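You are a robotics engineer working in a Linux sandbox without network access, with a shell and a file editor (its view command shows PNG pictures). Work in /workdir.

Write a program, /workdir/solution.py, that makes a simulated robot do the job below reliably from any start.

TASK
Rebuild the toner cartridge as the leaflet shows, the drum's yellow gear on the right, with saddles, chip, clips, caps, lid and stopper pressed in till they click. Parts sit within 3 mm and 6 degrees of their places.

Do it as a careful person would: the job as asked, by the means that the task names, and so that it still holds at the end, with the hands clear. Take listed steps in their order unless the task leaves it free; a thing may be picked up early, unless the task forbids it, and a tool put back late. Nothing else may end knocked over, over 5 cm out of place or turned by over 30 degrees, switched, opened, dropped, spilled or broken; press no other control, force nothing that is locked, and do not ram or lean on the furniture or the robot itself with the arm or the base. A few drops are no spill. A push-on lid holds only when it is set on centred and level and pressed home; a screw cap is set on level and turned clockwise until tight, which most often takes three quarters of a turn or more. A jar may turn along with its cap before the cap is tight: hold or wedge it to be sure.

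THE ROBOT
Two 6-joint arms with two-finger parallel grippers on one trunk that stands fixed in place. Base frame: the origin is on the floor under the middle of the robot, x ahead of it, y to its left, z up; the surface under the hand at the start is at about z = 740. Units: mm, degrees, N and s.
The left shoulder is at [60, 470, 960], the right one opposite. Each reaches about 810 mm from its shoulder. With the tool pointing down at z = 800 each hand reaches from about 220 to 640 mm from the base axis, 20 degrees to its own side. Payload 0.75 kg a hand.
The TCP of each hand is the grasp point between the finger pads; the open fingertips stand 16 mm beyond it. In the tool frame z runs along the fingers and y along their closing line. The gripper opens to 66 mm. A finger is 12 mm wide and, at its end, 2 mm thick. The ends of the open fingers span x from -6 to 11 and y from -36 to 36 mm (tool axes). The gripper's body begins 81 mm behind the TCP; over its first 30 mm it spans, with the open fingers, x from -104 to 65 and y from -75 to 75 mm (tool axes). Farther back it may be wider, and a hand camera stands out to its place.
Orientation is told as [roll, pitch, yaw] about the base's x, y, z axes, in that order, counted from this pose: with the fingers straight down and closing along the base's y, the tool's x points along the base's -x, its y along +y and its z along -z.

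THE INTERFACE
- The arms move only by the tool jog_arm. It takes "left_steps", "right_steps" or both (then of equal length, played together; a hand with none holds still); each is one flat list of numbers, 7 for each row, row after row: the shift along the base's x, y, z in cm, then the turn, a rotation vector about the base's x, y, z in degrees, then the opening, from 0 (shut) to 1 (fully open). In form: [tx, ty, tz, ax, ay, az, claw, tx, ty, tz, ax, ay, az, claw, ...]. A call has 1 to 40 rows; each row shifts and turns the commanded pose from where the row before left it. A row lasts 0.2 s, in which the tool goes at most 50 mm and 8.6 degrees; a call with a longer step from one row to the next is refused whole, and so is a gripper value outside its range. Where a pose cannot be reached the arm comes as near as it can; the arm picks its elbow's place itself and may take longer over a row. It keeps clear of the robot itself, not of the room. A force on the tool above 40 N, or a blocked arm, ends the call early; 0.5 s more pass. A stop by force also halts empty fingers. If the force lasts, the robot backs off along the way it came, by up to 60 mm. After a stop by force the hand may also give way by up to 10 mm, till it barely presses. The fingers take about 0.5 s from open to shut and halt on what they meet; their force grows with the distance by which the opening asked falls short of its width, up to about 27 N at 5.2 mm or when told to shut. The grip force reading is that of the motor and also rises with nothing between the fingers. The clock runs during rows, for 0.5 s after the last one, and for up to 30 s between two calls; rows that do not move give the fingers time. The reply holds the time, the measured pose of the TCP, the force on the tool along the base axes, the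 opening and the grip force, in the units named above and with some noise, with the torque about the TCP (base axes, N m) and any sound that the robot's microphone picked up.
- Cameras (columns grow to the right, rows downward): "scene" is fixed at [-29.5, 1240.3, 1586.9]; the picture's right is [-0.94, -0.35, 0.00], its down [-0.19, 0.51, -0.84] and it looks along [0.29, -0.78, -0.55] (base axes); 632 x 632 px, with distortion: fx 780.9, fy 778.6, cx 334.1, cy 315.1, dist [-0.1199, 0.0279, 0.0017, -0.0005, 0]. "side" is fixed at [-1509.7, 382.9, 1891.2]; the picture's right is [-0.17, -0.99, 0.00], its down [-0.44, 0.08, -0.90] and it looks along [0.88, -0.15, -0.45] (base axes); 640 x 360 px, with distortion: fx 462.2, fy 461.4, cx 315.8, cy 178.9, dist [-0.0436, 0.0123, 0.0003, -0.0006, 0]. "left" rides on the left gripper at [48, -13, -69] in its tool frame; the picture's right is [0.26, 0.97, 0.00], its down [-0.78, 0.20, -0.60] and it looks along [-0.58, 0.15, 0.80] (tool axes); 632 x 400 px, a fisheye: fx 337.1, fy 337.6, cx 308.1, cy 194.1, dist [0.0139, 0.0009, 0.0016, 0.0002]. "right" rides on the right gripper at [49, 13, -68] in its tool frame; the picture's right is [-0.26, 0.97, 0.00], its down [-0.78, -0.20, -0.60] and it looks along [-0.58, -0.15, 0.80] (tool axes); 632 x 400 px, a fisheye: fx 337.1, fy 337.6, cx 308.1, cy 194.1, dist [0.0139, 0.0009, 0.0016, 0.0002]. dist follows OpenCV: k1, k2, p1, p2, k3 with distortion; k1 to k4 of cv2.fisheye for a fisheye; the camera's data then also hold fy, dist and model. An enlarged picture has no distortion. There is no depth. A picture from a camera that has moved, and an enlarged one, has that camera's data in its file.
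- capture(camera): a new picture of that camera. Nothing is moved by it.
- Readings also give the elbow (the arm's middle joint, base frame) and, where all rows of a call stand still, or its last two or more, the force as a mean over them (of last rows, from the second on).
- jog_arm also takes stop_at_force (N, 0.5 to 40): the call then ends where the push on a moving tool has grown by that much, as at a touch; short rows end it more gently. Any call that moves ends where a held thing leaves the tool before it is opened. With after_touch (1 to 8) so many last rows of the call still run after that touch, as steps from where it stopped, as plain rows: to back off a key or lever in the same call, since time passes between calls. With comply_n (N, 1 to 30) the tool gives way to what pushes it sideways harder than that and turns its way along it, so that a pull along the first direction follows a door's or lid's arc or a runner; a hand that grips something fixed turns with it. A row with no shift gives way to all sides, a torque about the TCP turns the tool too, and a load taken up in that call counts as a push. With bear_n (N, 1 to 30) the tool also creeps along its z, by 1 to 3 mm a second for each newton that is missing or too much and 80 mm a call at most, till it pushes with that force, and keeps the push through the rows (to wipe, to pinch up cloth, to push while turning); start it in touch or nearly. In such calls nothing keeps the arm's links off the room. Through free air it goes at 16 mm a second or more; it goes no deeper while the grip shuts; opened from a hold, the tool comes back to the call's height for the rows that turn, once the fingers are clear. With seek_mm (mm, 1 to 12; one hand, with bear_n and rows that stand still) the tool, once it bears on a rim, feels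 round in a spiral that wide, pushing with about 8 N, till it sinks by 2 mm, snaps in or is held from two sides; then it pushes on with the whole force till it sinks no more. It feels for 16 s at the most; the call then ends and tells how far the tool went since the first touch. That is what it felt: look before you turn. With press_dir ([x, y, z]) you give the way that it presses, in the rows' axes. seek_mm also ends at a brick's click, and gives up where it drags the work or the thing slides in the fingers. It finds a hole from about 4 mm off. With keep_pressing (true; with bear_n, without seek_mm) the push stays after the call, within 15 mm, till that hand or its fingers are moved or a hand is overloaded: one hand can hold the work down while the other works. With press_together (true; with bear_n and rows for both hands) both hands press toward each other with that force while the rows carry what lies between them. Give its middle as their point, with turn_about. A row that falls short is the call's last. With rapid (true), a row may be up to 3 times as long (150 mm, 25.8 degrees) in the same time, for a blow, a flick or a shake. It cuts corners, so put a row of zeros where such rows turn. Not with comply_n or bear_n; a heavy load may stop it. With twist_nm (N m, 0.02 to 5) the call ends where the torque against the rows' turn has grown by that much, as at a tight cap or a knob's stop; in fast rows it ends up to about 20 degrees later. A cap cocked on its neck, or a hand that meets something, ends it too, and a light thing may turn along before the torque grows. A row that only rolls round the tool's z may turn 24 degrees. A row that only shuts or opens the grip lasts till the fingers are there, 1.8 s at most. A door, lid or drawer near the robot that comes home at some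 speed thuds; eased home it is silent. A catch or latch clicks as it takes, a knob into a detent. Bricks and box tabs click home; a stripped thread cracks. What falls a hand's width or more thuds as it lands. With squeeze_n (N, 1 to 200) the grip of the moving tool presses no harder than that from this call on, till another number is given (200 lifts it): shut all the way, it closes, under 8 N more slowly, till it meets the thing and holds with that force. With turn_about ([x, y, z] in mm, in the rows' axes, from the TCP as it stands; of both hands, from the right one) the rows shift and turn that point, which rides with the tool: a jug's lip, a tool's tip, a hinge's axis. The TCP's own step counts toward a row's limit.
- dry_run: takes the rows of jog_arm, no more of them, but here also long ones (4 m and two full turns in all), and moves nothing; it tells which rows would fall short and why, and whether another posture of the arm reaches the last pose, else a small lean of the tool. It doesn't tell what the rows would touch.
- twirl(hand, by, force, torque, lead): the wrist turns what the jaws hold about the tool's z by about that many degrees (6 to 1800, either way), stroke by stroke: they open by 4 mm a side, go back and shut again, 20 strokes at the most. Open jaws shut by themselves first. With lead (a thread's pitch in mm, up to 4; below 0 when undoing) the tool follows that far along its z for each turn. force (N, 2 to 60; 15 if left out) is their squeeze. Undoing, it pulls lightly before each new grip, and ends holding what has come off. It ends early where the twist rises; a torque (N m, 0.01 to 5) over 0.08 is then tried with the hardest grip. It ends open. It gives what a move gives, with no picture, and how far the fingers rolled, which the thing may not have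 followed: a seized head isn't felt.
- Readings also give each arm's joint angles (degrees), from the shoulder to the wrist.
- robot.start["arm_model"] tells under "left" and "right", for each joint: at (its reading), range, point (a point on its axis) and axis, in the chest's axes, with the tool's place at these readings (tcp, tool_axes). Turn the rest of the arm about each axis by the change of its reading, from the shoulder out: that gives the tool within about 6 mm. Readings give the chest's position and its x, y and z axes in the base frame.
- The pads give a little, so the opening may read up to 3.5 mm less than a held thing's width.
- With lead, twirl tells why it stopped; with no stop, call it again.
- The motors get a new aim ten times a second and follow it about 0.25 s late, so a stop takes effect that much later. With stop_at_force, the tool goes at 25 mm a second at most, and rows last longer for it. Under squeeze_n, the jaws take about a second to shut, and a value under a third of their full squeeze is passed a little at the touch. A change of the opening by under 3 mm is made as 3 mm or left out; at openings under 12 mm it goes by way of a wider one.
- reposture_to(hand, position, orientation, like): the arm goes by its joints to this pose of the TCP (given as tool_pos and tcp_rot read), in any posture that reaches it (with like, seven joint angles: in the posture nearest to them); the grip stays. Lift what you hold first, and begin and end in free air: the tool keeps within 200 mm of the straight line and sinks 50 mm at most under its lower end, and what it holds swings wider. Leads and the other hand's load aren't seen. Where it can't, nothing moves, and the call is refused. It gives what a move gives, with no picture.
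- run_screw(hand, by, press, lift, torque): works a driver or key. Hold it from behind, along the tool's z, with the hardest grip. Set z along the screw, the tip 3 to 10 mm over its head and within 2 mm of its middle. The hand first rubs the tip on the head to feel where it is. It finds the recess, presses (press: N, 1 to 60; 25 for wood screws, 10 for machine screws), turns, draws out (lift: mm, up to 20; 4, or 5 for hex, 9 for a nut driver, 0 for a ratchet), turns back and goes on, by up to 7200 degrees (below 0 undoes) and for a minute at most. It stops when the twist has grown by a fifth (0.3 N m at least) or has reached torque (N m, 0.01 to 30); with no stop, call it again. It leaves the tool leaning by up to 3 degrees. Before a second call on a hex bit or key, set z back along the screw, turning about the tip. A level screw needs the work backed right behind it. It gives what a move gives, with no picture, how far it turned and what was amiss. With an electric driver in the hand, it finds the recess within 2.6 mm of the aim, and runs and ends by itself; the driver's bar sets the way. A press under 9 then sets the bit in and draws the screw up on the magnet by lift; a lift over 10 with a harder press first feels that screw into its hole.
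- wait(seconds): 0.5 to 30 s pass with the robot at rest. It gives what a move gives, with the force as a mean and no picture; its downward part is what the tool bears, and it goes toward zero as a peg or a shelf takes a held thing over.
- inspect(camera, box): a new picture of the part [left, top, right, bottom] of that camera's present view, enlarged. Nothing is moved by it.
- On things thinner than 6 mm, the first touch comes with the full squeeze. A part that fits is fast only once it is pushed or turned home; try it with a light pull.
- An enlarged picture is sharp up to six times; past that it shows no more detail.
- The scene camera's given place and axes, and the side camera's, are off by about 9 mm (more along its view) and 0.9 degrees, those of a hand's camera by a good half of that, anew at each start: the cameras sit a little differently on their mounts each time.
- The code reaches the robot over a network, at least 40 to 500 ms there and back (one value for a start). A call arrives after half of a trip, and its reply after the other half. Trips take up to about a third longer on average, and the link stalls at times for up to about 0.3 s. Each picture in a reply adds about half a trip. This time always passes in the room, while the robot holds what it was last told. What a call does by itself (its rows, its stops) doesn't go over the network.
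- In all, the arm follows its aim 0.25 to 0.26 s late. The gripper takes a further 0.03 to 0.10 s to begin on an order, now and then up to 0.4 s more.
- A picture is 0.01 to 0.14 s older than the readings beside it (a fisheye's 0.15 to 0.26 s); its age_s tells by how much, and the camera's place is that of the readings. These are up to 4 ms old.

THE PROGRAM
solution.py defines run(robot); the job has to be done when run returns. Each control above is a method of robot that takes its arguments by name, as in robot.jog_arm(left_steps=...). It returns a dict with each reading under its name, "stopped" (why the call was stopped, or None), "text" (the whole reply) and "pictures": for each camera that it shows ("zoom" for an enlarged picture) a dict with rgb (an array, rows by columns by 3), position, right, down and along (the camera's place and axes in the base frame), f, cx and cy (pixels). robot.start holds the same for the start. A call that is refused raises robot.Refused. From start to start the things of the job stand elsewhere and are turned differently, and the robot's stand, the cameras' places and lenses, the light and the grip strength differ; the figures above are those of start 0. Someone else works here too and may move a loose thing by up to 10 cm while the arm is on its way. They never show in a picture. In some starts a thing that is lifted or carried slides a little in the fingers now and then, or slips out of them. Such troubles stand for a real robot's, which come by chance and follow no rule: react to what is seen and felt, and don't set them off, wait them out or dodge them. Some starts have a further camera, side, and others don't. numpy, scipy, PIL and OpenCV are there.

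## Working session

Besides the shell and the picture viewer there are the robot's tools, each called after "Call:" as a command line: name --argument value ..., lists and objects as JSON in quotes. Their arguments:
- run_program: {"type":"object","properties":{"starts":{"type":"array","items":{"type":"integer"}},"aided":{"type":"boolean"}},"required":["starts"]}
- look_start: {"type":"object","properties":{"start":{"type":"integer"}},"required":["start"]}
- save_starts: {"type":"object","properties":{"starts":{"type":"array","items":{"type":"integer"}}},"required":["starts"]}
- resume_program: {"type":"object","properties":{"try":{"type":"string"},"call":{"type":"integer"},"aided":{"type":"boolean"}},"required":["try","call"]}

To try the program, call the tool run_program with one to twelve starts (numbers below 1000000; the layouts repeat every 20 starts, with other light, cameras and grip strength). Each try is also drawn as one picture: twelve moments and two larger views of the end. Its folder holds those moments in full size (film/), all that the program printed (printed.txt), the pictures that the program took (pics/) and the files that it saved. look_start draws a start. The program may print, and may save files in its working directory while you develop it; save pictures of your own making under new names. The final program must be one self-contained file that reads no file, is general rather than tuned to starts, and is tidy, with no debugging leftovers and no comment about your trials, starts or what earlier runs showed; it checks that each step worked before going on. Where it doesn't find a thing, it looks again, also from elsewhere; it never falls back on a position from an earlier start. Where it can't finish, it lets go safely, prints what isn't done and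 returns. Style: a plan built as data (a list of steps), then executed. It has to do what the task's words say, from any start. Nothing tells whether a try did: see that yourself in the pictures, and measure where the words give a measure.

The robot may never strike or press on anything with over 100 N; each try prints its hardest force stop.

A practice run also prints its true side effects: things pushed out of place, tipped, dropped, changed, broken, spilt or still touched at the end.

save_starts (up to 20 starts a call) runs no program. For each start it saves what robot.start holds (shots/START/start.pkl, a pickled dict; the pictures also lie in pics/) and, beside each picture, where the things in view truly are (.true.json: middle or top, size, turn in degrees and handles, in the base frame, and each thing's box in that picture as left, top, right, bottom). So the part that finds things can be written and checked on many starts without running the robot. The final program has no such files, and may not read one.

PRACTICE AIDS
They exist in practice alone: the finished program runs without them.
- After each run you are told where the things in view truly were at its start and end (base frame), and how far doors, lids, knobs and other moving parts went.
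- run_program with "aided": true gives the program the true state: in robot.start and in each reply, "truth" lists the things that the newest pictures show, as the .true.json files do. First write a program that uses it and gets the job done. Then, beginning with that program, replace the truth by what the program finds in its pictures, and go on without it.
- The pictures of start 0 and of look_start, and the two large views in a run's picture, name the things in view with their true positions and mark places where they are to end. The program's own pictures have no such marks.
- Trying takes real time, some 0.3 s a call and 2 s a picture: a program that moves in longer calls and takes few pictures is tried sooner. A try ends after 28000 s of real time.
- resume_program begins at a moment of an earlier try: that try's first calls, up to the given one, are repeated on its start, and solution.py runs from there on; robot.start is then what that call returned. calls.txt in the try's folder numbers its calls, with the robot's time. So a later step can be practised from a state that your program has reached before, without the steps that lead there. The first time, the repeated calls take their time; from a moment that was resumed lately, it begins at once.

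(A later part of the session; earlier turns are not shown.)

```bash
cd /workdir; cat dev/src/40_arm* dev/src/50_vision*
```

```text
# ---------------------------------------------------------------- the arms

UPPER_ARM, FOREARM, HAND = np.hypot(300, 60), 300.0, 199.75
CRANK = np.degrees(np.arctan2(60, 300))
LOWEST = np.array([-120, -95, 30, -150, 15, -165])
HIGHEST = np.array([120, 66, 170, 150, 118, 165])
SAG = np.array([0, -1.5, -0.3, 0, -0.15, 0])
STICTION = np.array([0.22, 0.68, 0.28, 0.08, 0.05, 0.2])
STIFFNESS = np.array([43, 265, 227, 78, 37, 10.4])
FULL_GAP = 66.0
STILL = [np.zeros(6)]

FINGER = Solid([Piece(rectangle(-1.8, 7.8, 0, 1.6, 16),
                      np.array([(-16.5, 3.5, -28), (23, 3.5, -28), (17.5, 19, -28), (-11.5, 19, -28)])),
                Piece(rectangle(-16.5, 23, 3.5, 19, -28), rectangle(-24, 24, 4, 22, -45)),
                box(-18, 24, 2, 20, -68, -45)], 1.5)
PALM = Solid([box(-18, 24, -74, 74, -98, -68), box(42, 65, -25, 25, -95, -70), box(-28, 28, -28, 28, -200, -98),
              prism(1, -22, 22, [(-98.5, -95.7), (-60.5, -113.5), (-20, -110), (-20, -134), (-70, -134), (-108, -116.5)])], 4)
UPPER_LINK = Solid([box(-45, 45, -45, 45, 60, UPPER_ARM + 35)], 10)
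FORE_LINK = Solid([box(-30, FOREARM + 30, -35, 35, -30, 30)], 10)


class FingerEdges:
    """The edges of both fingers that show in the hand's own camera."""
    CORNERS = np.array([(15.7, 16.1, -20.2), (7.9, 1.58, 16.2), (7.8, 0.18, 15.95), (-1.65, -0.08, 15.2), (-13.5, 3.1, -19.8)])
    middle, radius = np.array([3, 0, 8.0]), 10.0

    def __init__(self, gap):
        rows = np.array([np.r_[a + (b - a) * s + Y * gap / 2, unit(b - a)] for a, b in zip(self.CORNERS, self.CORNERS[1:])
                         for s in spaced(np.linalg.norm(b - a), 0.5)])
        self.rows = np.r_[rows, rows * [1, -1, 1, 1, -1, 1]]

    def outline(self, eye, most):
        return np.split(thinned(self.rows, most), 2, 1)


def fingers(tool, gap, margin=0.0):
    return [Body(FINGER, tool @ np.diag([1, k, 1, 1]) @ shift(Y * gap / 2), margin) for k in (1, -1)]


class Arm:
    """One arm. Joint angles are true ones (readings plus offset) unless they are named otherwise."""

    def __init__(self, robot, hand, sounds):
        self.robot, self.hand, self.sounds = robot, hand, sounds
        self.side = 1.0 if hand == 'right' else -1.0
        self.shoulder = np.array([60, -470 * self.side, 960.0])
        self.mount = self.seen_mount = shift(47.8, 12.67 * self.side, -69.45) @ turn(Z * (90 + 14.9 * self.side)) @ turn(X * -36.67)
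        self.offset = np.zeros(6)
        self.opening = FULL_GAP
        self.lens = robot.start['pictures'][hand]
        self.twin = self.held = self.grasp = None
        self.note(robot.start)
        self.aim = self.angles

    def note(self, reply):
        tool = np.eye(4)
        tool[:3, :3] = Rotation.from_euler('xyz', reply[self.hand + '_tcp_rot'], degrees=True).as_matrix() * [-1, 1, -1]
        tool[:3, 3] = reply[self.hand + '_tool_pos']
        self.reading = self.solve(tool)
        self.gap = reply[self.hand + '_finger_gap']
        self.reply = reply

    @property
    def angles(self):
        return self.reading + self.offset

    @property
    def tool(self):
        return self.forward(self.angles)

    def frames(self, q):
        """The poses of the upper arm at the shoulder, the forearm at the elbow, the wrist and the tool."""
        upper = shift(self.shoulder) @ turn(Z * self.side * q[0]) @ turn(Y * (q[1] + CRANK))
        fore = upper @ shift(0, 0, UPPER_ARM) @ turn(Y * (q[2] - CRANK - 90))
        wrist = fore @ shift(FOREARM, 0, 0) @ turn(X * self.side * q[3]) @ turn(Y * q[4]) @ turn(X * self.side * q[5])
        return upper, fore, wrist, wrist @ shift(HAND, 0, 0) @ turn(Y * 90)

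    def forward(self, q):
        return self.frames(q)[3]

    def bodies(self, q, gap):
        upper, fore, _, tool = self.frames(q)
        return fingers(tool, gap) + [Body(PALM, tool, 4), Body(FORE_LINK, fore, 10), Body(UPPER_LINK, upper, 10)]

    def solve(self, T):
        """Joint angles for one tool pose or a stack of them; the elbow is straight where it is too far."""
        x, z = T[..., :3, 0], T[..., :3, 2]
        w = T[..., :3, 3] - HAND * z - self.shoulder
        d = np.minimum(np.linalg.norm(w, axis=-1), UPPER_ARM + FOREARM - 1e-6)
        swing = np.arctan2(w[..., 1], w[..., 0])
        inner = np.arccos(np.clip((UPPER_ARM ** 2 + d * d - FOREARM ** 2) / (2 * UPPER_ARM * d), -1, 1))
        lift = np.arctan2(np.hypot(w[..., 0], w[..., 1]), w[..., 2]) - inner
        bend = np.arccos(np.clip((d * d - UPPER_ARM ** 2 - FOREARM ** 2) / (2 * UPPER_ARM * FOREARM), -1, 1))
        fore = np.stack([np.sin(lift + bend) * np.cos(swing), np.sin(lift + bend) * np.sin(swing),
                         np.cos(lift + bend)], -1)
        across = np.stack([-np.sin(swing), np.cos(swing), 0 * swing], -1)
        roll = np.arctan2((z * across).sum(-1), -(z * np.cross(fore, across)).sum(-1))
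        pitch = np.arccos(np.clip((z * fore).sum(-1), -1, 1))
        spin = np.arctan2((fore * np.cross(z, x)).sum(-1), -(fore * x).sum(-1))
        q = np.degrees(np.stack([swing, lift, bend, roll, pitch, spin], -1))
        return q * [self.side, 1, 1, self.side, 1, self.side] + [0, -CRANK, CRANK, 0, 0, 0]

    def strain(self, T):
        """How awkward tool poses are for this arm; infinite where they cannot be reached."""
        q = self.solve(T)
        room = np.minimum(q - LOWEST, HIGHEST - q)
        cost = (np.maximum(1 - room / [20, 10, 30, 40, 20, 20], 0) ** 2).sum(-1) + (q[..., 3] / 120) ** 2
        return np.where(room.min(-1) >= 0, cost, np.inf)

    def jacobian(self, point):
        """The step of a point that rides with the tool for a degree of each joint, as columns."""
        local = inv(self.tool) @ shift(point)
        return np.array([step_between(shift(point), self.forward(self.angles + 0.01 * e) @ local) for e in np.eye(6)]).T * 100

    def yielding(self, point, force):
        """How far each joint's command must lie beyond it for that point to push with that force."""
        return np.degrees(np.degrees(force @ self.jacobian(point)[:3] / 1000) / STIFFNESS)

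    def line(self, start, goal, pace=12.0):
        """Joint angles along a straight line that starts and ends gently; pace in mm a row."""
        step = step_between(start, goal)
        length = max(np.linalg.norm(step[:3]), np.linalg.norm(step[3:]) * 5)
        return [self.solve(nudge(start, step * s)) for s in eased(length / pace)]

    def sweep(self, start, goal, pace=30.0):
        """Joint angles that change evenly, starting and ending gently."""
        d = np.abs(goal - start)
        length = max(10 * np.hypot(d[0], d[1] + d[2] / 2) + 4 * (d[3] + d[4]), 5 * np.hypot(d[1:5].sum(), d[0] + d[5]))
        return [start + (goal - start) * s for s in eased(length / pace)]

    def follow(self, path, hold=False, trust=1.0):
        """Play joint angles. Each joint is led by as much as it sticks, and let go of at the end unless it is to hold.
        By what the joints then miss their goal, with so much trust, their commands were off."""
        at, way, aims = self.angles, np.zeros(6), []
        for q in path:
            moving = np.abs(q - at) > 0.03
            at, way = np.where(moving, q, at), np.where(moving, np.sign(q - at), way)
            aims.append(at + way * STICTION)
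        self.command(aims + [aims[-1]] * 2 + ([] if hold else [aims[-1], at]))
        self.aim = self.aim + trust * (self.angles - at)

    def advance(self, step):
        """Go on by a step the way that the joints already pull. Only rows that do not turn are followed finely."""
        change = self.solve(shift(step) @ self.tool) - self.angles
        count = max(1, round(np.linalg.norm(step) / 2))
        self.command([self.aim + change * k / count for k in range(1, count + 1)] + [self.aim + change] * 2, turning=False)

    def approach(self, goal, way, points, within):
        """Come up to a goal along a way, again and again till the points, given in the tool's frame, are on course."""
        start = shift(-way * 7) @ goal
        for attempt in range(12):
            self.follow(self.line(self.tool, start, 6) + self.line(start, goal, 3), hold=True, trust=0.6 if attempt else 1.0)
            miss = np.linalg.norm(np.cross(apply(self.tool, points) - apply(goal, points), way), axis=1).max()
            if miss < within * (1 + attempt / 10):
                break
        LOG('    approach', attempt + 1, miss)

    def relax(self):
        self.command([self.angles] * 2)

    def command(self, aims, turning=True):
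        """Take the joints' commands through these angles."""
        poses = [self.forward(q - self.offset + SAG) for q in [self.aim, *aims]]
        rows, self.aim = [], aims[-1]
        for a, b in zip(poses, poses[1:]):
            step = step_between(a, b) * np.repeat([1, turning], 3)
            count = int(max(np.linalg.norm(step[:3]) / 48, np.linalg.norm(step[3:]) / 8.3)) + 1
            rows += [step / count] * count
        self.play(rows)

    def play(self, rows):
        """Send rows (mm and degrees)."""
        claw = float(np.clip(self.opening / FULL_GAP, 0, 1))
        for k in range(0, len(rows), 40):
            flat = [float(v) for row in rows[k:k + 40] for v in (*row[:3] / 10, *row[3:], claw)]
            self.note(self.robot.jog_arm(**{self.hand + '_steps': flat}))
            self.twin.note(self.reply)
            self.sounds += re.findall(r'\b(?:snap|pop)\b', self.reply['text'])
            if self.reply['stopped']:
                self.aim = self.angles
                raise Trouble('the %s arm was stopped: %s' % (self.hand, self.reply['stopped']))


def eased(rows):
    count = int(rows * 1.5) + 2
    return (1 - np.cos(np.pi * np.arange(1, count + 1) / count)) / 2

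# ---------------------------------------------------------------- seeing

# How each paint looks in a light of middling strength.
PAINTS = {
    'table': (208, 186, 152), 'shade': (156, 138, 110), 'floor': (135, 122, 106), 'wood': (197, 160, 114),
    'black': (74, 70, 67), 'white': (255, 248, 235), 'grey': (188, 183, 175), 'blue': (95, 124, 174),
    'green': (90, 135, 92), 'teal': (66, 166, 133), 'yellow': (235, 208, 100), 'amber': (226, 179, 110),
    'orange': (245, 147, 63), 'red': (213, 90, 76), 'brown': (120, 96, 77),
}


def tone(rgb):
    """Brightness, red over green and green over blue, as logarithms."""
    return np.log(rgb + 3).astype('f4') @ np.array([(1 / 3, 1, 0), (1 / 3, -1, 1), (1 / 3, 0, -1)], 'f4')


def exposed(paint, light):
    """How a paint comes out in a picture: what is too bright washes out."""
    rgb = light * PAINTS[paint]
    return np.minimum(rgb + (255 - rgb) * np.clip(rgb.max(-1, keepdims=True) / 232 - 1.1, 0, 1), 255)


def lighting(rgb):
    """The light's strength and colour over a picture, judged by the bare table in it."""
    level, cast = rgb[..., 2:] / PAINTS['table'][2], np.ones(3)
    for tolerance in (0.15, 0.08, 0.05):
        bare = (np.abs(tone(rgb) - tone(exposed('table', level * cast)))[..., 1:] < tolerance).all(2) & (level[..., 0] > 0.55)
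        plain = bare & (rgb.max(2) < 250)
        if plain.sum() > 60:
            cast = np.median((rgb / level.clip(0.1))[plain], 0) / PAINTS['table']
    usual = np.median(level[bare]) if bare.sum() > 60 else 1.0
    weight, total = (cv2.GaussianBlur(bare * values, (0, 0), 4) for values in (1.0, level[..., 0] - usual))
    return (usual + total / (weight + 0.05))[..., None] * cast


def pixels(lens, local):
    """Where points given in a camera's frame show in its picture."""
    scale = 1 / np.maximum(local[:, 2], 1e-3)
    if lens.get('model') == 'fisheye':
        radius = np.hypot(local[:, 0], local[:, 1]) + 1e-9
        angle = np.arctan2(radius, local[:, 2])
        scale = angle * np.polyval(np.r_[lens['dist'][::-1], 1], angle ** 2) / radius
    return local[:, :2] * scale[:, None] * [lens['f'], lens.get('fy', lens['f'])] + [lens['cx'], lens['cy']]


class View:
    """A camera at a pose, and the bodies that stand in its view."""

    def __init__(self, lens, camera, screens):
        self.lens, self.camera, self.screens = lens, camera, screens
        self.size = np.array(lens['rgb'].shape[1::-1])

    @property
    def eye(self):
        return self.camera[:3, 3]

    def project(self, points):
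        return pixels(self.lens, apply(inv(self.camera), np.atleast_2d(points)))

    def scale(self, point):
        """Pixels to a millimetre at that point."""
        return np.linalg.norm(np.diff(self.project([point, point + self.camera[:3, 0]]), axis=0))

    def sees(self, points, subject=None):
        uv = self.project(points)
        seen = ((uv > 3) & (uv < self.size - 4)).all(1)
        for solid, pose, margin in self.screens:
            if solid is not subject and seen.any() and in_line(self.eye, points[seen], apply(pose, solid.middle), solid.radius + margin):
                back = inv(pose)
                seen[seen] = ~solid.hides(apply(back, self.eye), apply(back, points[seen]), margin)
        return seen


class Shot(View):
    """A view and its picture."""

    @cached_property
    def image(self):
        return cv2.GaussianBlur(np.sqrt(self.lens['rgb'].astype('f4') / 255 + 0.01), (0, 0), 0.8)

    def edges(self, solid, pose, most):
        """The solid's edge points and directions that this picture should show, in the solid's frame."""
        points, along = solid.outline(apply(inv(pose), self.eye), most)
        seen = self.sees(apply(pose, points), solid)
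        return points[seen], along[seen]

    def place(self, points, along, pose):
        """Pixels and normals in the picture of such edge points."""
        uv = self.project(apply(pose, points))
        return uv, unit(self.project(apply(pose, points + 0.05 * along)) - uv) @ [[0, 1], [-1, 0]]

    def offsets(self, uv, normals, reach):
        """How far along each normal the nearest clear edge lies, and how clear it is."""
        steps = np.arange(-reach - 1, reach + 2)
        profile = 0
        for aside in (-2, 0, 2):
            xy = ((uv + aside * normals @ [[0, 1], [-1, 0]])[:, None] + steps[:, None] * normals[:, None]).astype('f4')
            profile = profile + cv2.remap(self.image, xy, None, cv2.INTER_LINEAR, borderMode=cv2.BORDER_REPLICATE) / 3
        slope = np.linalg.norm(profile[:, 2:] - profile[:, :-2], axis=2)
        before, here, after = slope[:, :-2], slope[:, 1:-1], slope[:, 2:]
        score = (here >= before) * (here > after) * (here > 0.012) * np.sqrt(here) * np.exp(-1.4 * (steps[2:-2] / reach) ** 2)
        best = np.arange(len(uv)), score.argmax(1)
        a, b, c = before[best], here[best], after[best]
        fine = np.clip(0.5 * (a - c) / np.minimum(a - 2 * b + c, -1e-9), -0.5, 0.5)
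        return steps[2:-2][best[1]] + fine, (score[best] > 0) * b / (b + 0.036)

    def edge_maps(self, step):
        """Blurred maps, shrunk by step, of the edges that face each of eight directions."""
        small = cv2.GaussianBlur(cv2.resize(self.image, None, fx=1 / step, fy=1 / step, interpolation=cv2.INTER_AREA), (0, 0), 0.6)
        gx, gy = cv2.Sobel(small, -1, 1, 0) / 4, cv2.Sobel(small, -1, 0, 1) / 4
        maps = []
        for angle in np.arange(8) * np.pi / 8:
            c, s = np.float32(np.cos(angle)), np.float32(np.sin(angle))
            g = np.maximum(np.linalg.norm(c * gx + s * gy, axis=2) - 1.5 * np.linalg.norm(c * gy - s * gx, axis=2), 0)
            maps.append(cv2.GaussianBlur(cv2.dilate(g / (g + 0.06), np.ones((3, 3))), (0, 0), 1.0))
        return np.array(maps)

    @cached_property
    def paints(self):
        """For each paint, how likely it is at each pixel."""
        rgb, size = self.image ** 2 * 255, tuple(self.size)
        light, seen, odds = lighting(cv2.resize(rgb, None, fx=1 / 8, fy=1 / 8, interpolation=cv2.INTER_AREA)), tone(rgb), {}
        for name in PAINTS:
            off = seen - cv2.resize(tone(exposed(name, light)), size)
            off[..., 0] *= name != 'black' or off[..., 0] > 0
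            odds[name] = (1 + off ** 2 @ np.array((0.28, 0.07, 0.08), 'f4') ** -2) ** -4
        total = sum(odds.values())
        odds['steel'] = odds['grey'] + odds['white']
        return {name: value / total for name, value in odds.items()}

    def colour_match(self, solid, pose):
        """How well the picture has the solid's paints where they should be."""
        eye = apply(inv(pose), self.eye)
        shown = np.flatnonzero((unit(eye - solid.skin) * solid.normals).sum(1) > 0.4)
        shares = []
        for paint in set(solid.paints[shown]) - {None}:
            points = solid.skin[thinned(shown[solid.paints[shown] == paint], 150)]
            points = apply(pose, points[~solid.hides(eye, points)])
            u, v = self.project(points[self.sees(points, solid)]).round().astype(int).T
            shares += [self.paints[paint][v, u].mean()] if len(u) > 3 else []
        return np.mean(shares) if shares else 0.0


def in_line(eye, points, centre, radius):
    rays = points - eye
    share = np.clip(rays @ (centre - eye) / (rays * rays).sum(1), 0, 1)
    return np.linalg.norm(eye + rays * share[:, None] - centre, axis=1).min() < radius


def moved_about(pose, pivot, step):
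    return nudge(shift(pivot), step) @ shift(-pivot) @ pose


# A solid at a guessed pose, from which it may differ by about slack (mm and degrees along the axes).
Model = namedtuple('Model', 'solid pose slack axes', defaults=(np.eye(3),))
CAMERA_SLACK = (2, 2, 2, 0.4, 0.4, 0.4)


def edge_terms(shot, points, along, pose, reach, pivots):
    """For edge points of a posed solid: how they move across their edges with a step about each pivot, how far off
    the picture has them and how clearly, the width and the noise of that search, and their weight."""
    world = apply(pose, points)
    uv, normals = shot.place(points, along, pose)
    scale = shot.scale(world.mean(0))
    noise = 0.5 + 0.1 * scale
    span = int(np.clip(reach * scale, 2 * noise + 2, 30))
    off, clear = shot.offsets(uv, normals, span)
    pull = np.stack([((shot.project(world + 0.01 * e) - uv) * normals).sum(1) * 100 for e in np.eye(3)], 1)
    return ([np.c_[pull, np.radians(np.cross(world - pivot, pull))] for pivot in pivots],
            np.c_[off, clear, np.tile([span / 4, noise, 8 / np.sqrt(len(off))], (len(off), 1))])


def fit_all(models, shots, reach, loose=False):
    """Draw the models' edges onto those in the shots, from up to reach mm off; if loose, the cameras after the first
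    may be a little off too. Returns each model's pose and the share of its edges that was found."""
    centre = apply(models[0].pose, models[0].solid.middle)
    starts = [m.pose @ shift(m.solid.middle) for m in models] + [shift(centre)] * len(shots)
    slacks = [m.slack for m in models] + [np.array(CAMERA_SLACK) * (1 if loose and k else 1e-3) for k in range(len(shots))]
    weigh = block_diag(*[np.kron(np.eye(2), axes.T) / np.asarray(slack, float)[:, None]
                         for axes, slack in zip([m.axes for m in models] + [np.eye(3)] * len(shots), slacks)])
    places, pairs = list(starts), list(product(range(len(models)), range(len(shots))))
    for stage, share in enumerate((1, 0.8, 0.6, 0.4, 0.25, 0.15, 0.1, 0.1)):
        terms = []
        poses = {(m, k): shift(centre) @ inv(places[len(models) + k]) @ places[m] @ shift(-models[m].solid.middle) for m, k in pairs}
        if stage in (0, 4):
            edges = {(m, k): shots[k].edges(models[m].solid, poses[m, k], 900) for m, k in pairs}
        for (m, k), (points, along) in edges.items():
            if len(points) >= 20:
                pulls, rest = edge_terms(shots[k], points, along, poses[m, k], reach * share, [places[m][:3, 3], centre])
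                J = np.zeros((len(points), len(places), 6))
                J[:, m], J[:, len(models) + k] = pulls[0], -pulls[1]
                terms.append(np.c_[J.reshape(len(J), -1), rest, np.full(len(J), m)])
        if not terms:
            return [(m.pose, 0.0) for m in models]
        terms = np.concatenate(terms)
        J, (off, clear, width, noise, weight, owner) = terms[:, :-6], terms[:, -6:].T
        back = weigh @ np.ravel([step_between(place, start) for place, start in zip(places, starts)])
        step = np.zeros(len(back))
        for _ in range(5):
            w = clear * weight / noise ** 2 / (1 + ((off - J @ step) / width) ** 2) / 4
            step = np.linalg.solve((J.T * w) @ J + weigh.T @ weigh, (J.T * w) @ off + weigh.T @ back)
        places = [nudge(place, s) for place, s in zip(places, step.reshape(-1, 6))]
    found = (np.abs(off - J @ step) < noise + 0.2) * np.minimum(2 * clear, 1) * weight
    return [(place @ shift(-model.solid.middle), found[owner == m].sum() / (weight[owner == m].sum() + 1e-9))
            for m, (model, place) in enumerate(zip(models, places))]


def fit(solid, pose, shots, slack, reach):
    return fit_all([Model(solid, pose, slack)], shots, reach)[0]


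def best_fit(model, guesses, shots, reach):
    """The best of the fits from the model's own pose and from other guesses; its own wins a near tie."""
    fits = [fit_all([model._replace(pose=pose)], shots, reach)[0] for pose in [model.pose, *guesses]]
    LOG('      fits', np.array([found for _, found in fits]))
    return fits[np.argmax([found + 0.03 * (k == 0) for k, (_, found) in enumerate(fits)])]


def slide(solid, guesses, shot, reach, normal=Z):
    """Shift each guessed pose by up to reach mm in a plane to where its edges match best; the best come first."""
    shown, _ = shot.edges(solid, guesses[0], 100)
    scale = min(shot.scale(apply(guesses[0], shown.mean(0) if len(shown) else solid.middle)), 30)
    step = max(2, round(scale * (2.0 if solid.radius > 50 else 0.8)))
    span = int(np.ceil(reach * scale / step))
    maps = shot.edge_maps(step)
    windows = np.lib.stride_tricks.sliding_window_view(
        np.pad(maps, ((0, 0), (span, span), (span, span)), constant_values=0.15), (2 * span + 1,) * 2, (1, 2))
    results = []
    for pose in guesses:
        points, along = shot.edges(solid, pose, 150 + int(solid.radius))
        if len(points) >= 20:
            uv, normals = shot.place(points, along, pose)
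            facing = np.round(np.arctan2(normals[:, 1], normals[:, 0]) / (np.pi / 8)).astype(int) % 8
            u, v = np.minimum(uv // step, np.array(maps.shape[:0:-1]) - 1).astype(int).T
            match = windows[facing, v, u].mean(0)
            wanted = (np.array(np.unravel_index(match.argmax(), match.shape))[::-1] - span) * step
            centre = apply(pose, points.mean(0))
            pull = (shot.project(centre + np.eye(3)) - shot.project(centre)).T
            results.append((match.max(), shift(np.linalg.solve(np.r_[pull, [normal]], np.r_[wanted, 0])) @ pose))
    return [pose for _, pose in sorted(results, key=lambda result: -result[0])]


CELL, CORNER, CELLS = 2.5, np.array([150, -600.0]), (256, 480)


def table_cells(height):
    return np.c_[np.indices(CELLS).reshape(2, -1).T * CELL + CORNER, np.full(np.prod(CELLS), height)]


def chart(shots, height, paints, known=()):
    """The table from above, at a height: how likely each paint is in each cell, the known bodies left out."""
    cells = table_cells(height)
    sums, weights = np.zeros((len(paints), *CELLS), 'f4'), np.full(CELLS, 1e-6, 'f4')
    for shot in shots:
        free = np.ones(shot.size[::-1], 'f4')
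        for solid, pose, _ in known:
            uv = shot.project(apply(pose, solid.probes))
            u, v = uv[((uv >= 0) & (uv < shot.size)).all(1)].astype(int).T
            free[v, u] = 0
        free = cv2.erode(free, np.ones((7, 7)))
        coarse = cells.reshape(*CELLS, 3)[2::4, 2::4]
        seen = shot.sees(coarse.reshape(-1, 3)).reshape(coarse.shape[:2]).astype('u1')
        nearness = (300 / np.linalg.norm(coarse - shot.eye, axis=2)) ** 6
        weight = (cv2.erode(seen, np.ones((3, 3))) * nearness).repeat(4, 0).repeat(4, 1)
        uv = shot.project(cells).reshape(*CELLS, 2).astype('f4')
        sums += np.array([cv2.remap(shot.paints[name] * free, uv, None, cv2.INTER_LINEAR) for name in paints]) * weight
        weights += weight
    return dict(zip(paints, sums / (weights + 0.01)))


def table_edge(shots):
    """The x along which the pictures change most: the table's front edge."""
    xs = np.arange(160, 340, 2.0)
    points = np.array([(x, y, TABLE) for x in xs for y in range(-440, 441, 8)])
    change, count = 0, 1e-6
    for shot in shots:
        before, behind = (cv2.remap(shot.image, shot.project(points + X * d).reshape(len(xs), -1, 2).astype('f4'), None, cv2.INTER_LINEAR)
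                          for d in (-4, 4))
        seen = shot.sees(points).reshape(len(xs), -1)
        change += (seen * np.minimum(np.linalg.norm(before - behind, axis=2), 0.15)).sum(1)
        count += seen.sum(1)
    return xs[np.argmax(change / count)]


def sightings(solid, rest, shots, count, known=(), allowed=True):
    """The poses at which the shots look most like this solid in this rest, with their scores."""
    eye = apply(inv(rest), Z * 1e4)
    top = np.flatnonzero(((solid.normals @ rest[2, :3]) > 0.6) & solid.paints.astype(bool))
    top = top[~solid.hides(eye, solid.skin[top])]
    points, paints = apply(rest, solid.skin[top]), solid.paints[top]
    names, areas = np.unique(paints, return_counts=True)
    samples = [(name, p[:2], share / min(area, 40)) for name, area, share in zip(names, areas, areas ** 0.3 / (areas ** 0.3).sum())
               for p in points[paints == name][np.random.default_rng(0).permutation(area)[:40]]]
    half = np.abs(apply(rest, solid.corners)[:, :2]).max(0) + 9
    samples += [(names[areas.argmax()], half * (s, k)[::order], -1 / 40)
                for s in np.linspace(-1, 1, 10) for k in (-1, 1) for order in (1, -1)]
    pad = int(np.linalg.norm(half) / CELL) + 2
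    maps = {name: np.pad(m, pad) for name, m in chart(shots, points[:, 2].mean() - 2, names, known).items()}
    best, yaws = np.full(CELLS, -1.0, 'f4'), np.zeros(CELLS)
    for yaw in np.arange(0, 360, np.clip(400 / solid.radius, 3, 45)):
        score, R = np.zeros(CELLS, 'f4'), turn(Z * yaw)[:2, :2]
        for name, point, weight in samples:
            i, j = (R @ point / CELL).round().astype(int) + pad
            score += np.float32(weight) * maps[name][i:i + CELLS[0], j:j + CELLS[1]]
        yaws[score > best] = yaw
        best = np.maximum(best, score)
    found, best = [], np.where(allowed, best, -1)
    for _ in range(count):
        i, j = np.unravel_index(best.argmax(), CELLS)
        found.append((best[i, j], shift(*(CORNER + CELL * np.array([i, j])), 0) @ turn(Z * yaws[i, j]) @ rest))
        cv2.circle(best, (int(j), int(i)), int(min(half.max(), 40) / CELL), -1, -1)
    return found
```

```bash
cd /workdir; cat dev/src/60_rig* dev/src/70_senses*
```

```text
# ---------------------------------------------------------------- moving about and looking

FURNITURE = _, PLATFORM, _ = [Body(Solid([piece], 200), np.eye(4)) for piece in (
    box(150, 1000, -1000, 1000, 600, TABLE), box(-400, 168, -700, 700, 600, 840), box(765, 1000, -1000, 1000, 600, 1000))]
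UNKNOWN = Body(Solid([prism(1, -400, 400, [(560, TABLE), (800, TABLE), (800, 990), (620, 990)])], 200), np.eye(4))
FOOTPRINT = Solid([box(-132, 132, -61, 58.5, 0, 47), box(-86, -54, -77, -61, 0, 47)], 20)
DOWN = turn(Y * 180)


class Rig:
    """Both arms among the things on the table."""

    def __init__(self, robot, parts):
        self.robot, self.sounds = robot, []
        self.arms = [Arm(robot, hand, self.sounds) for hand in ('left', 'right')]
        self.arms[0].twin, self.arms[1].twin = self.arms[::-1]
        self.shell, self.parts = Part('shell'), parts
        self.rack, self.background = Part('rack'), [UNKNOWN]
        self.edge = self.place = None
        self.random = np.random.default_rng(0)

    @property
    def latched(self):
        """Whether a part was heard to click home, and not to come out since."""
        return self.sounds[-1:] == ['snap']

    def things(self, but=()):
        """The bodies of all that has been found, held things too. What is fitted counts as part of the shell."""
        for arm in self.arms:
            if arm.held:
                arm.held.pose = arm.tool @ inv(arm.grasp)
        return [p.body for p in [self.shell, self.rack, *self.parts] if p.pose is not None and not p.fitted and p not in but]

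    def obstacles(self, but=()):
        return FURNITURE + self.background + self.things(but)

    def clear(self, arm, path, margin):
        """Whether the arm, with what it holds, keeps that far from everything along a path of joint angles."""
        other = arm.twin
        around = self.obstacles([arm.held]) + [b._replace(margin=b.margin + 25) for b in other.bodies(other.angles, other.gap)]
        for q in path:
            movers = arm.bodies(q, max(arm.gap, arm.opening))
            if arm.held:
                load = Body(arm.held.solid, arm.forward(q) @ inv(arm.grasp))
                if touches([load], movers[3:]):
                    return False
                movers.append(load)
            if touches(movers, around, margin):
                return False
        return True

    def route(self, arm, goal):
        """A path of joint angles through free air to a tool pose, or None."""
        start, end = arm.angles, arm.solve(goal)
        for rise, fall in ((0, 0), (6, 6), (0, 12), (12, 0), (12, 12), (22, 22), (35, 35)):
            stops = [start, *([start - np.eye(6)[1] * rise] if rise else []), *([end - np.eye(6)[1] * fall] if fall else []), end]
            legs = list(zip(stops, stops[1:]))
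            checks = [q for a, b in legs for q in arm.sweep(a, b, 18)]
            away = [q for q in checks if np.abs(q - start).max() > 2.5]
            if min(q[1] for q in stops) > LOWEST[1] - 5 and self.clear(arm, away[::4] + away, 7):
                return [q for a, b in legs for q in arm.sweep(a, b, 20 if arm.held else 32)]

    def travel(self, arm, goal):
        path = self.route(arm, goal)
        if path is None and not self.parked(arm.twin):
            self.park(arm.twin)
            path = self.route(arm, goal)
        if path is None:
            raise Trouble('there is no free way for the %s arm' % arm.hand)
        arm.follow(path)

    def parking(self, arm):
        return shift(300, -450 * arm.side, 960) @ DOWN

    def parked(self, arm):
        return np.linalg.norm(step_between(arm.tool, self.parking(arm))) < 40

    def park(self, arm):
        if not self.parked(arm):
            path = self.route(arm, self.parking(arm))
            arm.follow(path or arm.sweep(arm.angles, arm.angles - np.eye(6)[1] * 15) + arm.sweep(
                arm.angles - np.eye(6)[1] * 15, arm.solve(self.parking(arm))))

    def screens(self, arm, tool, but):
        """What may stand in the view of an arm's camera."""
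        other = arm.twin
        others = [b._replace(margin=b.margin + 3) for b in other.bodies(other.angles, other.gap)]
        return fingers(tool, arm.gap, 1.5) + others + [b._replace(margin=0.7) for b in self.things(but)]

    def shoot(self, arm, points=None, but=()):
        """A picture from an arm's camera, enlarged to take in the points if there are any; but: what is looked at."""
        camera = arm.tool @ arm.mount
        if points is None:
            picture = self.robot.capture(camera=arm.hand)['pictures'][arm.hand]
        else:
            size = np.array(arm.lens['rgb'].shape[1::-1])
            uv = np.clip(pixels(arm.lens, apply(inv(camera), points)), 0, size)
            least = max(105, 60 * arm.lens['f'] / np.linalg.norm(np.mean(points, 0) - camera[:3, 3]))
            half = np.minimum(max(np.ptp(uv, axis=0).max(), least), size) / 2
            middle = np.clip((uv.min(0) + uv.max(0)) / 2, half, size - half)
            frame = [int(v) for v in (*(middle - half), *(middle + half))]
            picture = self.robot.inspect(camera=arm.hand, box=frame)['pictures']['zoom']
        return Shot(picture, camera, self.screens(arm, arm.tool, but))

    def viewpoints(self, arm, target, distances, leans):
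        """Tool poses within reach whose camera has the target in front of it, with their strain."""
        ray = apply(arm.mount @ turn(X * 11), Z) - arm.mount[:3, 3]
        spins = about(Z, 20) @ turn(X * 180) @ upright(ray) @ shift(-arm.mount[:3, 3])
        poses = np.concatenate([shift(target) @ turn(Z * side) @ turn(Y * lean) @ shift(Z * distance) @ spins
                                for distance in distances for lean in leans for side in range(0, 360, 30 if lean else 360)])
        strain = arm.strain(poses)
        return poses[strain < np.inf], strain[strain < np.inf]

    def share_seen(self, arm, tool, points, but):
        view = View(arm.lens, tool @ arm.mount, self.screens(arm, tool, but))
        return view.sees(points).mean()

    def face(self, arms, points, distances, leans, but=(), dislike=None, enough=0.95):
        """Bring one of the arms to where its camera sees the points; returns that arm, or None."""
        target, options = points.mean(0), []
        for arm in arms:
            poses, cost = self.viewpoints(arm, target, distances, leans)
            cost += np.abs(arm.solve(poses) - arm.angles) @ [1, 1, 1, 1, 1, 0.5] / 400
            cost += dislike(arm, poses) if dislike else 0
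            options += [(c, arm, pose) for c, pose in zip(cost, poses)]
        options.sort(key=lambda option: option[0])
        for need in (enough, 0.75 * enough, 0.4 * enough):
            for _, arm, pose in options[:1000]:
                if self.share_seen(arm, pose, points, but) >= need and self.clear(arm, [arm.solve(pose)], 25):
                    self.travel(arm, pose)
                    return arm
# ---------------------------------------------------------------- calibrating and finding

# The shell's pose in the frame of an arm's camera, at these joint readings.
Sight = namedtuple('Sight', 'arm reading local')
WORKTOP = np.array([(180, -580), (740, 580)])


def grid_over(middle, half_x, half_y):
    return middle + np.array([(x * half_x, y * half_y, 0) for x in (-1, 0, 1) for y in (-1, 0, 1)])


def bounds(solid, pose, margin=0.0):
    return apply(pose, list(product(*zip(solid.low - margin, solid.high + margin))))


def flat(pose):
    """The pose set level on the table."""
    return shift(*pose[:2, 3], TABLE) @ turn(Z * heading(pose[:, 0]))


def spun(pose, pivot, angle):
    return moved_about(pose, pivot, np.r_[0, 0, 0, 0, 0, angle])


def matches(kind, guesses, shot, reach, most, *known):
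    """Fits of a thing that lies on something, from the best guesses and any known poses, scored by edges and colours."""
    slack = (5, 5, 1.5, 0.3, 0.3, 3 if kind.long else 8)
    fits = [fit(kind.solid, pose, [shot], slack, 4 if kind.long else 2)
            for pose in [*known, *slide(kind.solid, guesses, shot, reach)[:most]]]
    LOG('      matches', np.array([(found, shot.colour_match(kind.solid, pose)) for pose, found in fits]).ravel())
    return [(found + 0.4 * shot.colour_match(kind.solid, pose), pose) for pose, found in fits]


class Senses(Rig):
    """The rig, able to learn its own errors and to find the things."""

    def measure_mount(self, arm):
        """Find where the camera truly sits on the hand, from the look of the fingers."""
        edges = FingerEdges(arm.gap)
        for attempt in range(4):
            tool = arm.tool
            shot = self.shoot(arm, apply(tool, edges.rows[::8, :3]))
            shot.screens = []
            ray = unit(apply(tool, edges.middle) - shot.eye)
            guesses = slide(edges, [shift(ray * d) @ tool for d in range(-15, 16, 3)], shot, 16, ray)
            seen, found = max((fit(edges, pose, [shot], (9, 9, 9, 0.4, 0.4, 0.4), 2.5) for pose in guesses[:3]),
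                              key=lambda result: result[1])
            LOG('mount', arm.hand, found, (inv(seen) @ shot.camera)[:3, 3] - arm.mount[:3, 3])
            if found > 0.75:
                arm.mount = arm.seen_mount = inv(seen) @ shot.camera
                return
            self.travel(arm, shift(60, 70 * arm.side, 0) @ tool)
        raise Trouble('the %s camera does not show the fingers' % arm.hand)

    def scan(self, low, high, times):
        """Wide pictures that show each spot of this stretch of the table so many times, as far as they can."""
        def spots(pitch):
            return np.array([(low[0] + (high[0] - low[0]) * u, low[1] + (high[1] - low[1]) * v, TABLE)
                             for u in spaced(high[0] - low[0], pitch) for v in spaced(high[1] - low[1], pitch)])

        cells, options, shots = spots(30), [], []
        for arm, spot in product(self.arms, spots(130)):
            poses, strain = self.viewpoints(arm, spot, (330,), (0, 20))
            for pose in self.random.permutation(poses[strain < 1])[:14]:
                view = View(arm.lens, pose @ arm.mount, fingers(pose, FULL_GAP, 4))
                options.append((arm, pose, view.sees(cells) & (unit(view.eye - cells)[:, 2] > 0.68)))
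        wanted, chosen = np.full(len(cells), times), []
        while options and len(chosen) < 14:
            arm, pose, seen = options.pop(np.argmax([(wanted[seen] ** 2).sum() for _, _, seen in options]))
            if (wanted[seen] ** 2).sum() < max(2, len(cells) / 60):
                break
            if not touches(arm.bodies(arm.solve(pose), FULL_GAP), self.obstacles(), 20):
                wanted = np.maximum(wanted - seen, 0)
                chosen.append((arm, pose))
        for arm in self.arms:
            for pose in sorted((pose for a, pose in chosen if a is arm), key=lambda pose: arm.solve(pose)[5]):
                self.travel(arm, pose)
                shots.append(self.shoot(arm, but=[self.shell, self.rack, *self.parts]))
            self.park(arm)
        return shots

    def shell_in(self, shot, guesses, doubt):
        """The shell's pose as one shot has it when the camera's own is doubt mm off, and how well it fits."""
        solid = self.shell.solid
        ray = unit(apply(guesses[0], solid.middle) - shot.eye)
        spread = (-1, -0.5, 0, 0.5, 1) if doubt > 6 else (0,)
        guesses = [shift(ray * far * doubt / 2) @ moved_about(pose, apply(pose, solid.middle), np.r_[0, 0, 0, ray * roll * doubt / 7])
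                   for pose in guesses for far in spread for roll in spread]
        fits = [fit(solid, pose, [shot], (20, 20, 20, 5, 5, 5), 5) for pose in slide(solid, guesses, shot, doubt + 5, ray)[:4]]
        pose, _ = max(fits, key=lambda result: result[1], default=(guesses[0], 0))
        return fit(solid, pose, [shot], (20, 20, 20, 5, 5, 5), 2.5)

    def shell_anywhere(self, arm):
        """Find the shell wherever it stands in the view of an arm's camera."""
        shell = self.shell
        _, pose = sightings(shell.solid, shell.kind.rests[0], [self.shoot(arm, but=[shell])], 1)[0]
        shot = self.shoot(arm, bounds(shell.solid, pose, 25))
        flipped = spun(pose, apply(pose, shell.solid.middle), 180)
        return max((self.shell_in(shot, [guess], 35) for guess in (pose, flipped)), key=lambda result: result[1])

    def calibrate(self):
        """Find the joints' offsets and the shell, from pictures of the shell in many postures."""
        shell, (left, right), sights = self.shell, self.arms, []
        for arm in self.arms:
            self.park(arm)
        for arm in self.arms:
            self.measure_mount(arm)
        shell.pose = None
        shell.pose = sightings(shell.solid, shell.kind.rests[0], self.scan((330, -300), (680, 300), 1), 1)[0][1]
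        for arm, wanted in ((left, 7), (right, 7), (left, 8)):
            failed = []
            while (good := sum(sight.arm is arm for sight in sights)) < wanted:
                def sameness(arm, poses):
                    postures = failed + [sight.reading for sight in sights if sight.arm is arm]
                    gaps = [np.linalg.norm((arm.solve(poses) - q) / (25, 30, 40, 45, 40, 90), axis=1) for q in postures]
                    return sum(4 * np.exp(-gap ** 2 / 3) for gap in gaps)

                self.face([arm], apply(shell.pose, grid_over(Z * 25, 110, 45)), (240, 300), (0, 20, 35, 48) if good else (0, 20, 30),
                          [shell], sameness, 0.75)
                shot = self.shoot(arm, bounds(shell.solid, shell.pose, 10 if good > 2 else 30))
                pose, found = self.shell_in(shot, [shell.pose], (45, 30, 20, 10)[min(good, 3)]) if sights else (None, 0)
                if found < 0.5:
                    pose, found = self.shell_anywhere(arm)
                LOG('calib', arm.hand, found, arm.angles, step_between(shell.pose, pose))
                if found < 0.5:
                    failed.append(arm.reading)
                    if len(failed) > 4:
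                        raise Trouble('the %s camera cannot make out the shell' % arm.hand)
                    continue
                sights.append(Sight(arm, arm.reading, inv(shot.camera) @ pose))
                if self.solve_offsets(sights, pose) > 6:
                    raise Trouble('the shell has been moved')
            self.park(arm)

    def solve_offsets(self, sights, latest):
        """Set the joint offsets, the cameras' slight turns and the shell's pose that explain the sights best.
        Returns the worst misfit in mm."""
        def unpack(x):
            errors = {arm: (e[:6], moved_about(arm.seen_mount, FingerEdges.middle, np.r_[0, 0, 0, e[6:]]))
                      for arm, e in zip(self.arms, x[3:].reshape(2, 9))}
            return shift(x[0], x[1], TABLE) @ turn(Z * x[2]), errors

        def misfits(pose, errors):
            return np.array([step_between(pose, arm.forward(reading + errors[arm][0]) @ errors[arm][1] @ local)
                             for arm, reading, local in sights])

        def residuals(x):
            seen = misfits(*unpack(x)) / (0.7, 0.7, 0.7, 0.25, 0.25, 0.2)
            soften = (1 + (seen ** 2).sum(1, keepdims=True) / 12) ** -0.35
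            return np.r_[(seen * soften).ravel(), x[3:] / np.tile((0.6, 0.8, 0.8, 2, 2, 3, 0.2, 0.2, 0.2), 2)]

        start = np.r_[latest[:2, 3], heading(latest[:, 0]), np.ravel([np.r_[arm.offset, 0, 0, 0] for arm in self.arms])]
        self.shell.pose, errors = unpack(least_squares(residuals, start).x)
        for arm in self.arms:
            arm.aim = arm.aim + errors[arm][0] - arm.offset
            arm.offset, arm.mount = errors[arm]
        LOG('  solved', [a.offset for a in self.arms], np.linalg.norm(misfits(self.shell.pose, errors)[:, :3], axis=1).max(), np.sqrt((misfits(self.shell.pose, errors) ** 2).mean(0)))
        return np.linalg.norm(misfits(self.shell.pose, errors)[:, :3], axis=1).max()

    def survey(self):
        """Find the table's edge, the rack, the parts, and whatever else stands at the back."""
        shots = self.scan(*WORKTOP, 2)
        DUMP('survey', shots)
        self.edge = table_edge(shots) + 6
        self.background = [UNKNOWN._replace(pose=shift(self.shell.middle[0] - 480, 0, 0))]
        _, self.rack.pose = sightings(self.rack.solid, self.rack.kind.rests[0], shots, 1)[0]
        self.rack.pose, found = fit(self.rack.solid, self.rack.pose, shots, (8, 8, 0.1, 0.05, 0.05, 4), 10)
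        LOG('edge', self.edge, 'rack', self.rack.middle, found)
        for part in self.parts[::-1]:
            if part.kind.long:
                self.search(part, shots)
        self.outline_background(sum(chart(shots, TABLE, ['table', 'shade']).values()) < 0.4)
        for part in self.parts:
            if not part.kind.long:
                self.search(part, shots)

    def outline_background(self, covered):
        """What covers the back of the table and is no thing of the job is kept clear of, as a wall."""
        cells = table_cells(TABLE + 2)
        for solid, pose, _ in self.things():
            local = apply(inv(pose), cells)
            covered &= ((local < solid.low - 28) | (local > solid.high + 28)).any(1).reshape(CELLS)
        crowded = covered.reshape(CELLS[0] // 8, 8, -1, 8).mean((1, 3)) > 0.45
        corners = [(x, y) for x, y in CORNER + 8 * CELL * np.argwhere(crowded) if x > 520 and abs(y) < 480]
        fronts = {y: min(x for x, beside in corners if abs(beside - y) < 30) for _, y in corners}
        pieces = [prism(1, y, y + 20, [(x - 10, TABLE), (900, TABLE), (900, 990), (x + 40, 990)]) for y, x in fronts.items()]
        self.background = [Body(Solid(pieces, 200), np.eye(4))] if pieces else []
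        LOG('background', {int(y): int(x) for y, x in sorted(fronts.items())[::3]})

    def search(self, part, shots):
        """Look closely at the likeliest places in these shots till the part is found there."""
        kind, part.pose = part.kind, None
        cells = table_cells(TABLE + 2)
        allowed = (cells[:, 0] > self.edge) & (cells[:, 0] < 760) & (np.abs(cells[:, 1]) < 580)
        for solid, pose, _ in [] if kind.long else self.background:
            allowed[allowed] = solid.depth(apply(inv(pose), cells[allowed])) > 20
        known = self.things([self.rack])
        candidates = [s for rest in kind.rests[:2] for s in sightings(kind.solid, rest, shots, 4, known, allowed.reshape(CELLS))]
        tried = []
        for score, pose in sorted(candidates, key=lambda candidate: -candidate[0]):
            if kind.long:
                pose = self.laid(kind, pose, shots)
            middle = apply(pose, kind.solid.middle)
            if score > 0.08 and len(tried) < 6 and all(np.linalg.norm(middle - t) > 12 for t in tried):
                tried.append(middle)
                part.pose = pose
                LOG('candidate', kind.name, score, middle)
                if self.examine(part):
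                    return True
                part.pose = None
        return False

    def examine(self, part):
        """Look closely at where the part should lie, and from other sides while it is in doubt how; whether it is there."""
        long, sides = part.kind.long, []

        def side(arm, poses):
            return unit((poses @ arm.mount)[..., :2, 3] - part.middle[:2])

        def sameness(arm, poses):
            return sum(3 * (side(arm, poses) @ other) ** 2 for other in sides)

        for _ in range(2):
            arm = self.face(self.arms, bounds(part.solid, part.pose, 2 if long else 12), (260, 320) if long else (170, 210),
                            (0, 15, 30) if long else (20, 32), [part], sameness, 0.85 if long else 0.99)
            lead = arm and self.recognise(part, self.shoot(arm, bounds(part.solid, part.pose, 20), [part]))
            if lead is None:
                break
            sides.append(side(arm, arm.tool))
            if lead > 0.06:
                break
        part.sure = bool(sides)
        return part.sure

    def recognise(self, part, shot):
        """Fit the part to a shot in the way of lying that fits best. Returns its lead over any other, or None."""
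        kind, solid = part.kind, part.solid
        if kind.long:
            ways = [(0, [spun(part.pose, part.middle, half + angle) for angle in (0, -3, 3)]) for half in (0, 180)]
        else:
            spot = shift(*part.middle[:2], apply(part.pose, solid.corners)[:, 2].min() - TABLE)
            ways = [(0.1 * (k < 2), spot @ kind.turnings(rest, 140 / solid.radius)) for k, rest in enumerate(kind.rests)]
        results = [(score + likely, score, shift(Z * apply(guesses[0] - pose, solid.middle)[2]) @ pose)
                   for likely, guesses in ways for score, pose in matches(kind, guesses, shot, 14, 1 if kind.long else 4)]
        rank, score, pose = max(results, key=lambda result: result[0], default=(0, 0, part.pose))
        lead = rank - max((other for other, _, rival in results if not kind.alike(pose, rival)), default=0)
        LOG('  recognise', kind.name, score, lead, apply(pose, solid.middle), pose[2, :3], round(heading(pose[:, 0])))
        DUMP('recognise', (kind.name, shot, part.pose, pose))
        if score > (0.62 if kind.long else 0.72):
            part.pose = pose
            return lead

    def last_look(self, part, arm):
        """Fit the part, lying as it did, to a shot from the hand that is about to take it."""
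        shot = self.shoot(arm, bounds(part.solid, part.pose, 14))
        step = 2 if part.kind.long else 7
        guesses = [spun(part.pose, part.middle, angle) for angle in (0, -step, step)]
        score, pose = max(matches(part.kind, guesses, shot, 9, 3, part.pose), key=lambda result: result[0])
        LOG('  last look', part.name, score, step_between(part.pose, pose))
        DUMP('recognise', (part.name, shot, part.pose, pose))
        if score < 0.6:
            raise Trouble('the %s is not where it was' % part.name)
        part.pose = pose

    def laid(self, kind, pose, shots):
        """Fit a long part to wide shots. A roller lies on the rack or on the table, or leans from one to the other."""
        if kind.rolls:
            pose, _ = fit(kind.solid, pose, shots, (8, 8, 6, 3, 3, 3), 8)
            over = (np.abs(apply(inv(self.rack.pose) @ pose, np.outer(np.linspace(-110, 110, 11), X))[:, :2]) < (87, 106)).all(1)
            if over.any() and over.sum() < 6:
                return pose
            pose = shift(*pose[:2, 3], 0) @ turn(Z * heading(pose[:, 0])) @ kind.rests[int(over.any())]
        return fit(kind.solid, pose, shots, (8, 8, 0.1, 0.05, 0.05, 3), 8)[0]

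    def locate(self, part):
        """Find a part again: where it was, round about there, then all over the table."""
        near = [] if part.pose is None else [np.clip(part.middle[:2] + np.outer((-1, 1), np.full(2, 110 + part.solid.radius)), *WORKTOP)]
        if not (near and self.examine(part)) and not any(self.search(part, self.scan(*stretch, 2)) for stretch in [*near, WORKTOP]):
            raise Trouble('the %s is nowhere to be seen' % part.name)

    def find_shell(self):
        """Take a close look at the shell where it should stand or, failing that, where wide pictures suggest."""
        shell = self.shell
        for attempt in range(3):
            if attempt:
                shell.pose = sightings(shell.solid, shell.kind.rests[0], self.scan((250, -330), (680, 330), 1), 1)[0][1]
            shell.pose = flat(shell.pose)
            arm = self.face(self.arms, apply(shell.pose, grid_over(Z * 25, 120, 55)), (260, 320), (0, 15, 30) if attempt else (0, 15), [shell])
            if arm:
                pose, found = (self.shell_anywhere(arm) if attempt else
                               self.shell_in(self.shoot(arm, bounds(shell.solid, shell.pose, 20)), [shell.pose], 10))
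                LOG('find shell', found, step_between(shell.pose, pose))
                if found > 0.5:
                    shell.pose, shell.sure = flat(pose), True
                    return
        raise Trouble('the shell is nowhere to be seen')

    def catch_up(self):
        """Find whatever may not be where it was last seen."""
        if not self.shell.sure:
            self.find_shell()
        for part in self.parts:
            if not part.sure and not part.fitted:
                self.locate(part)
```

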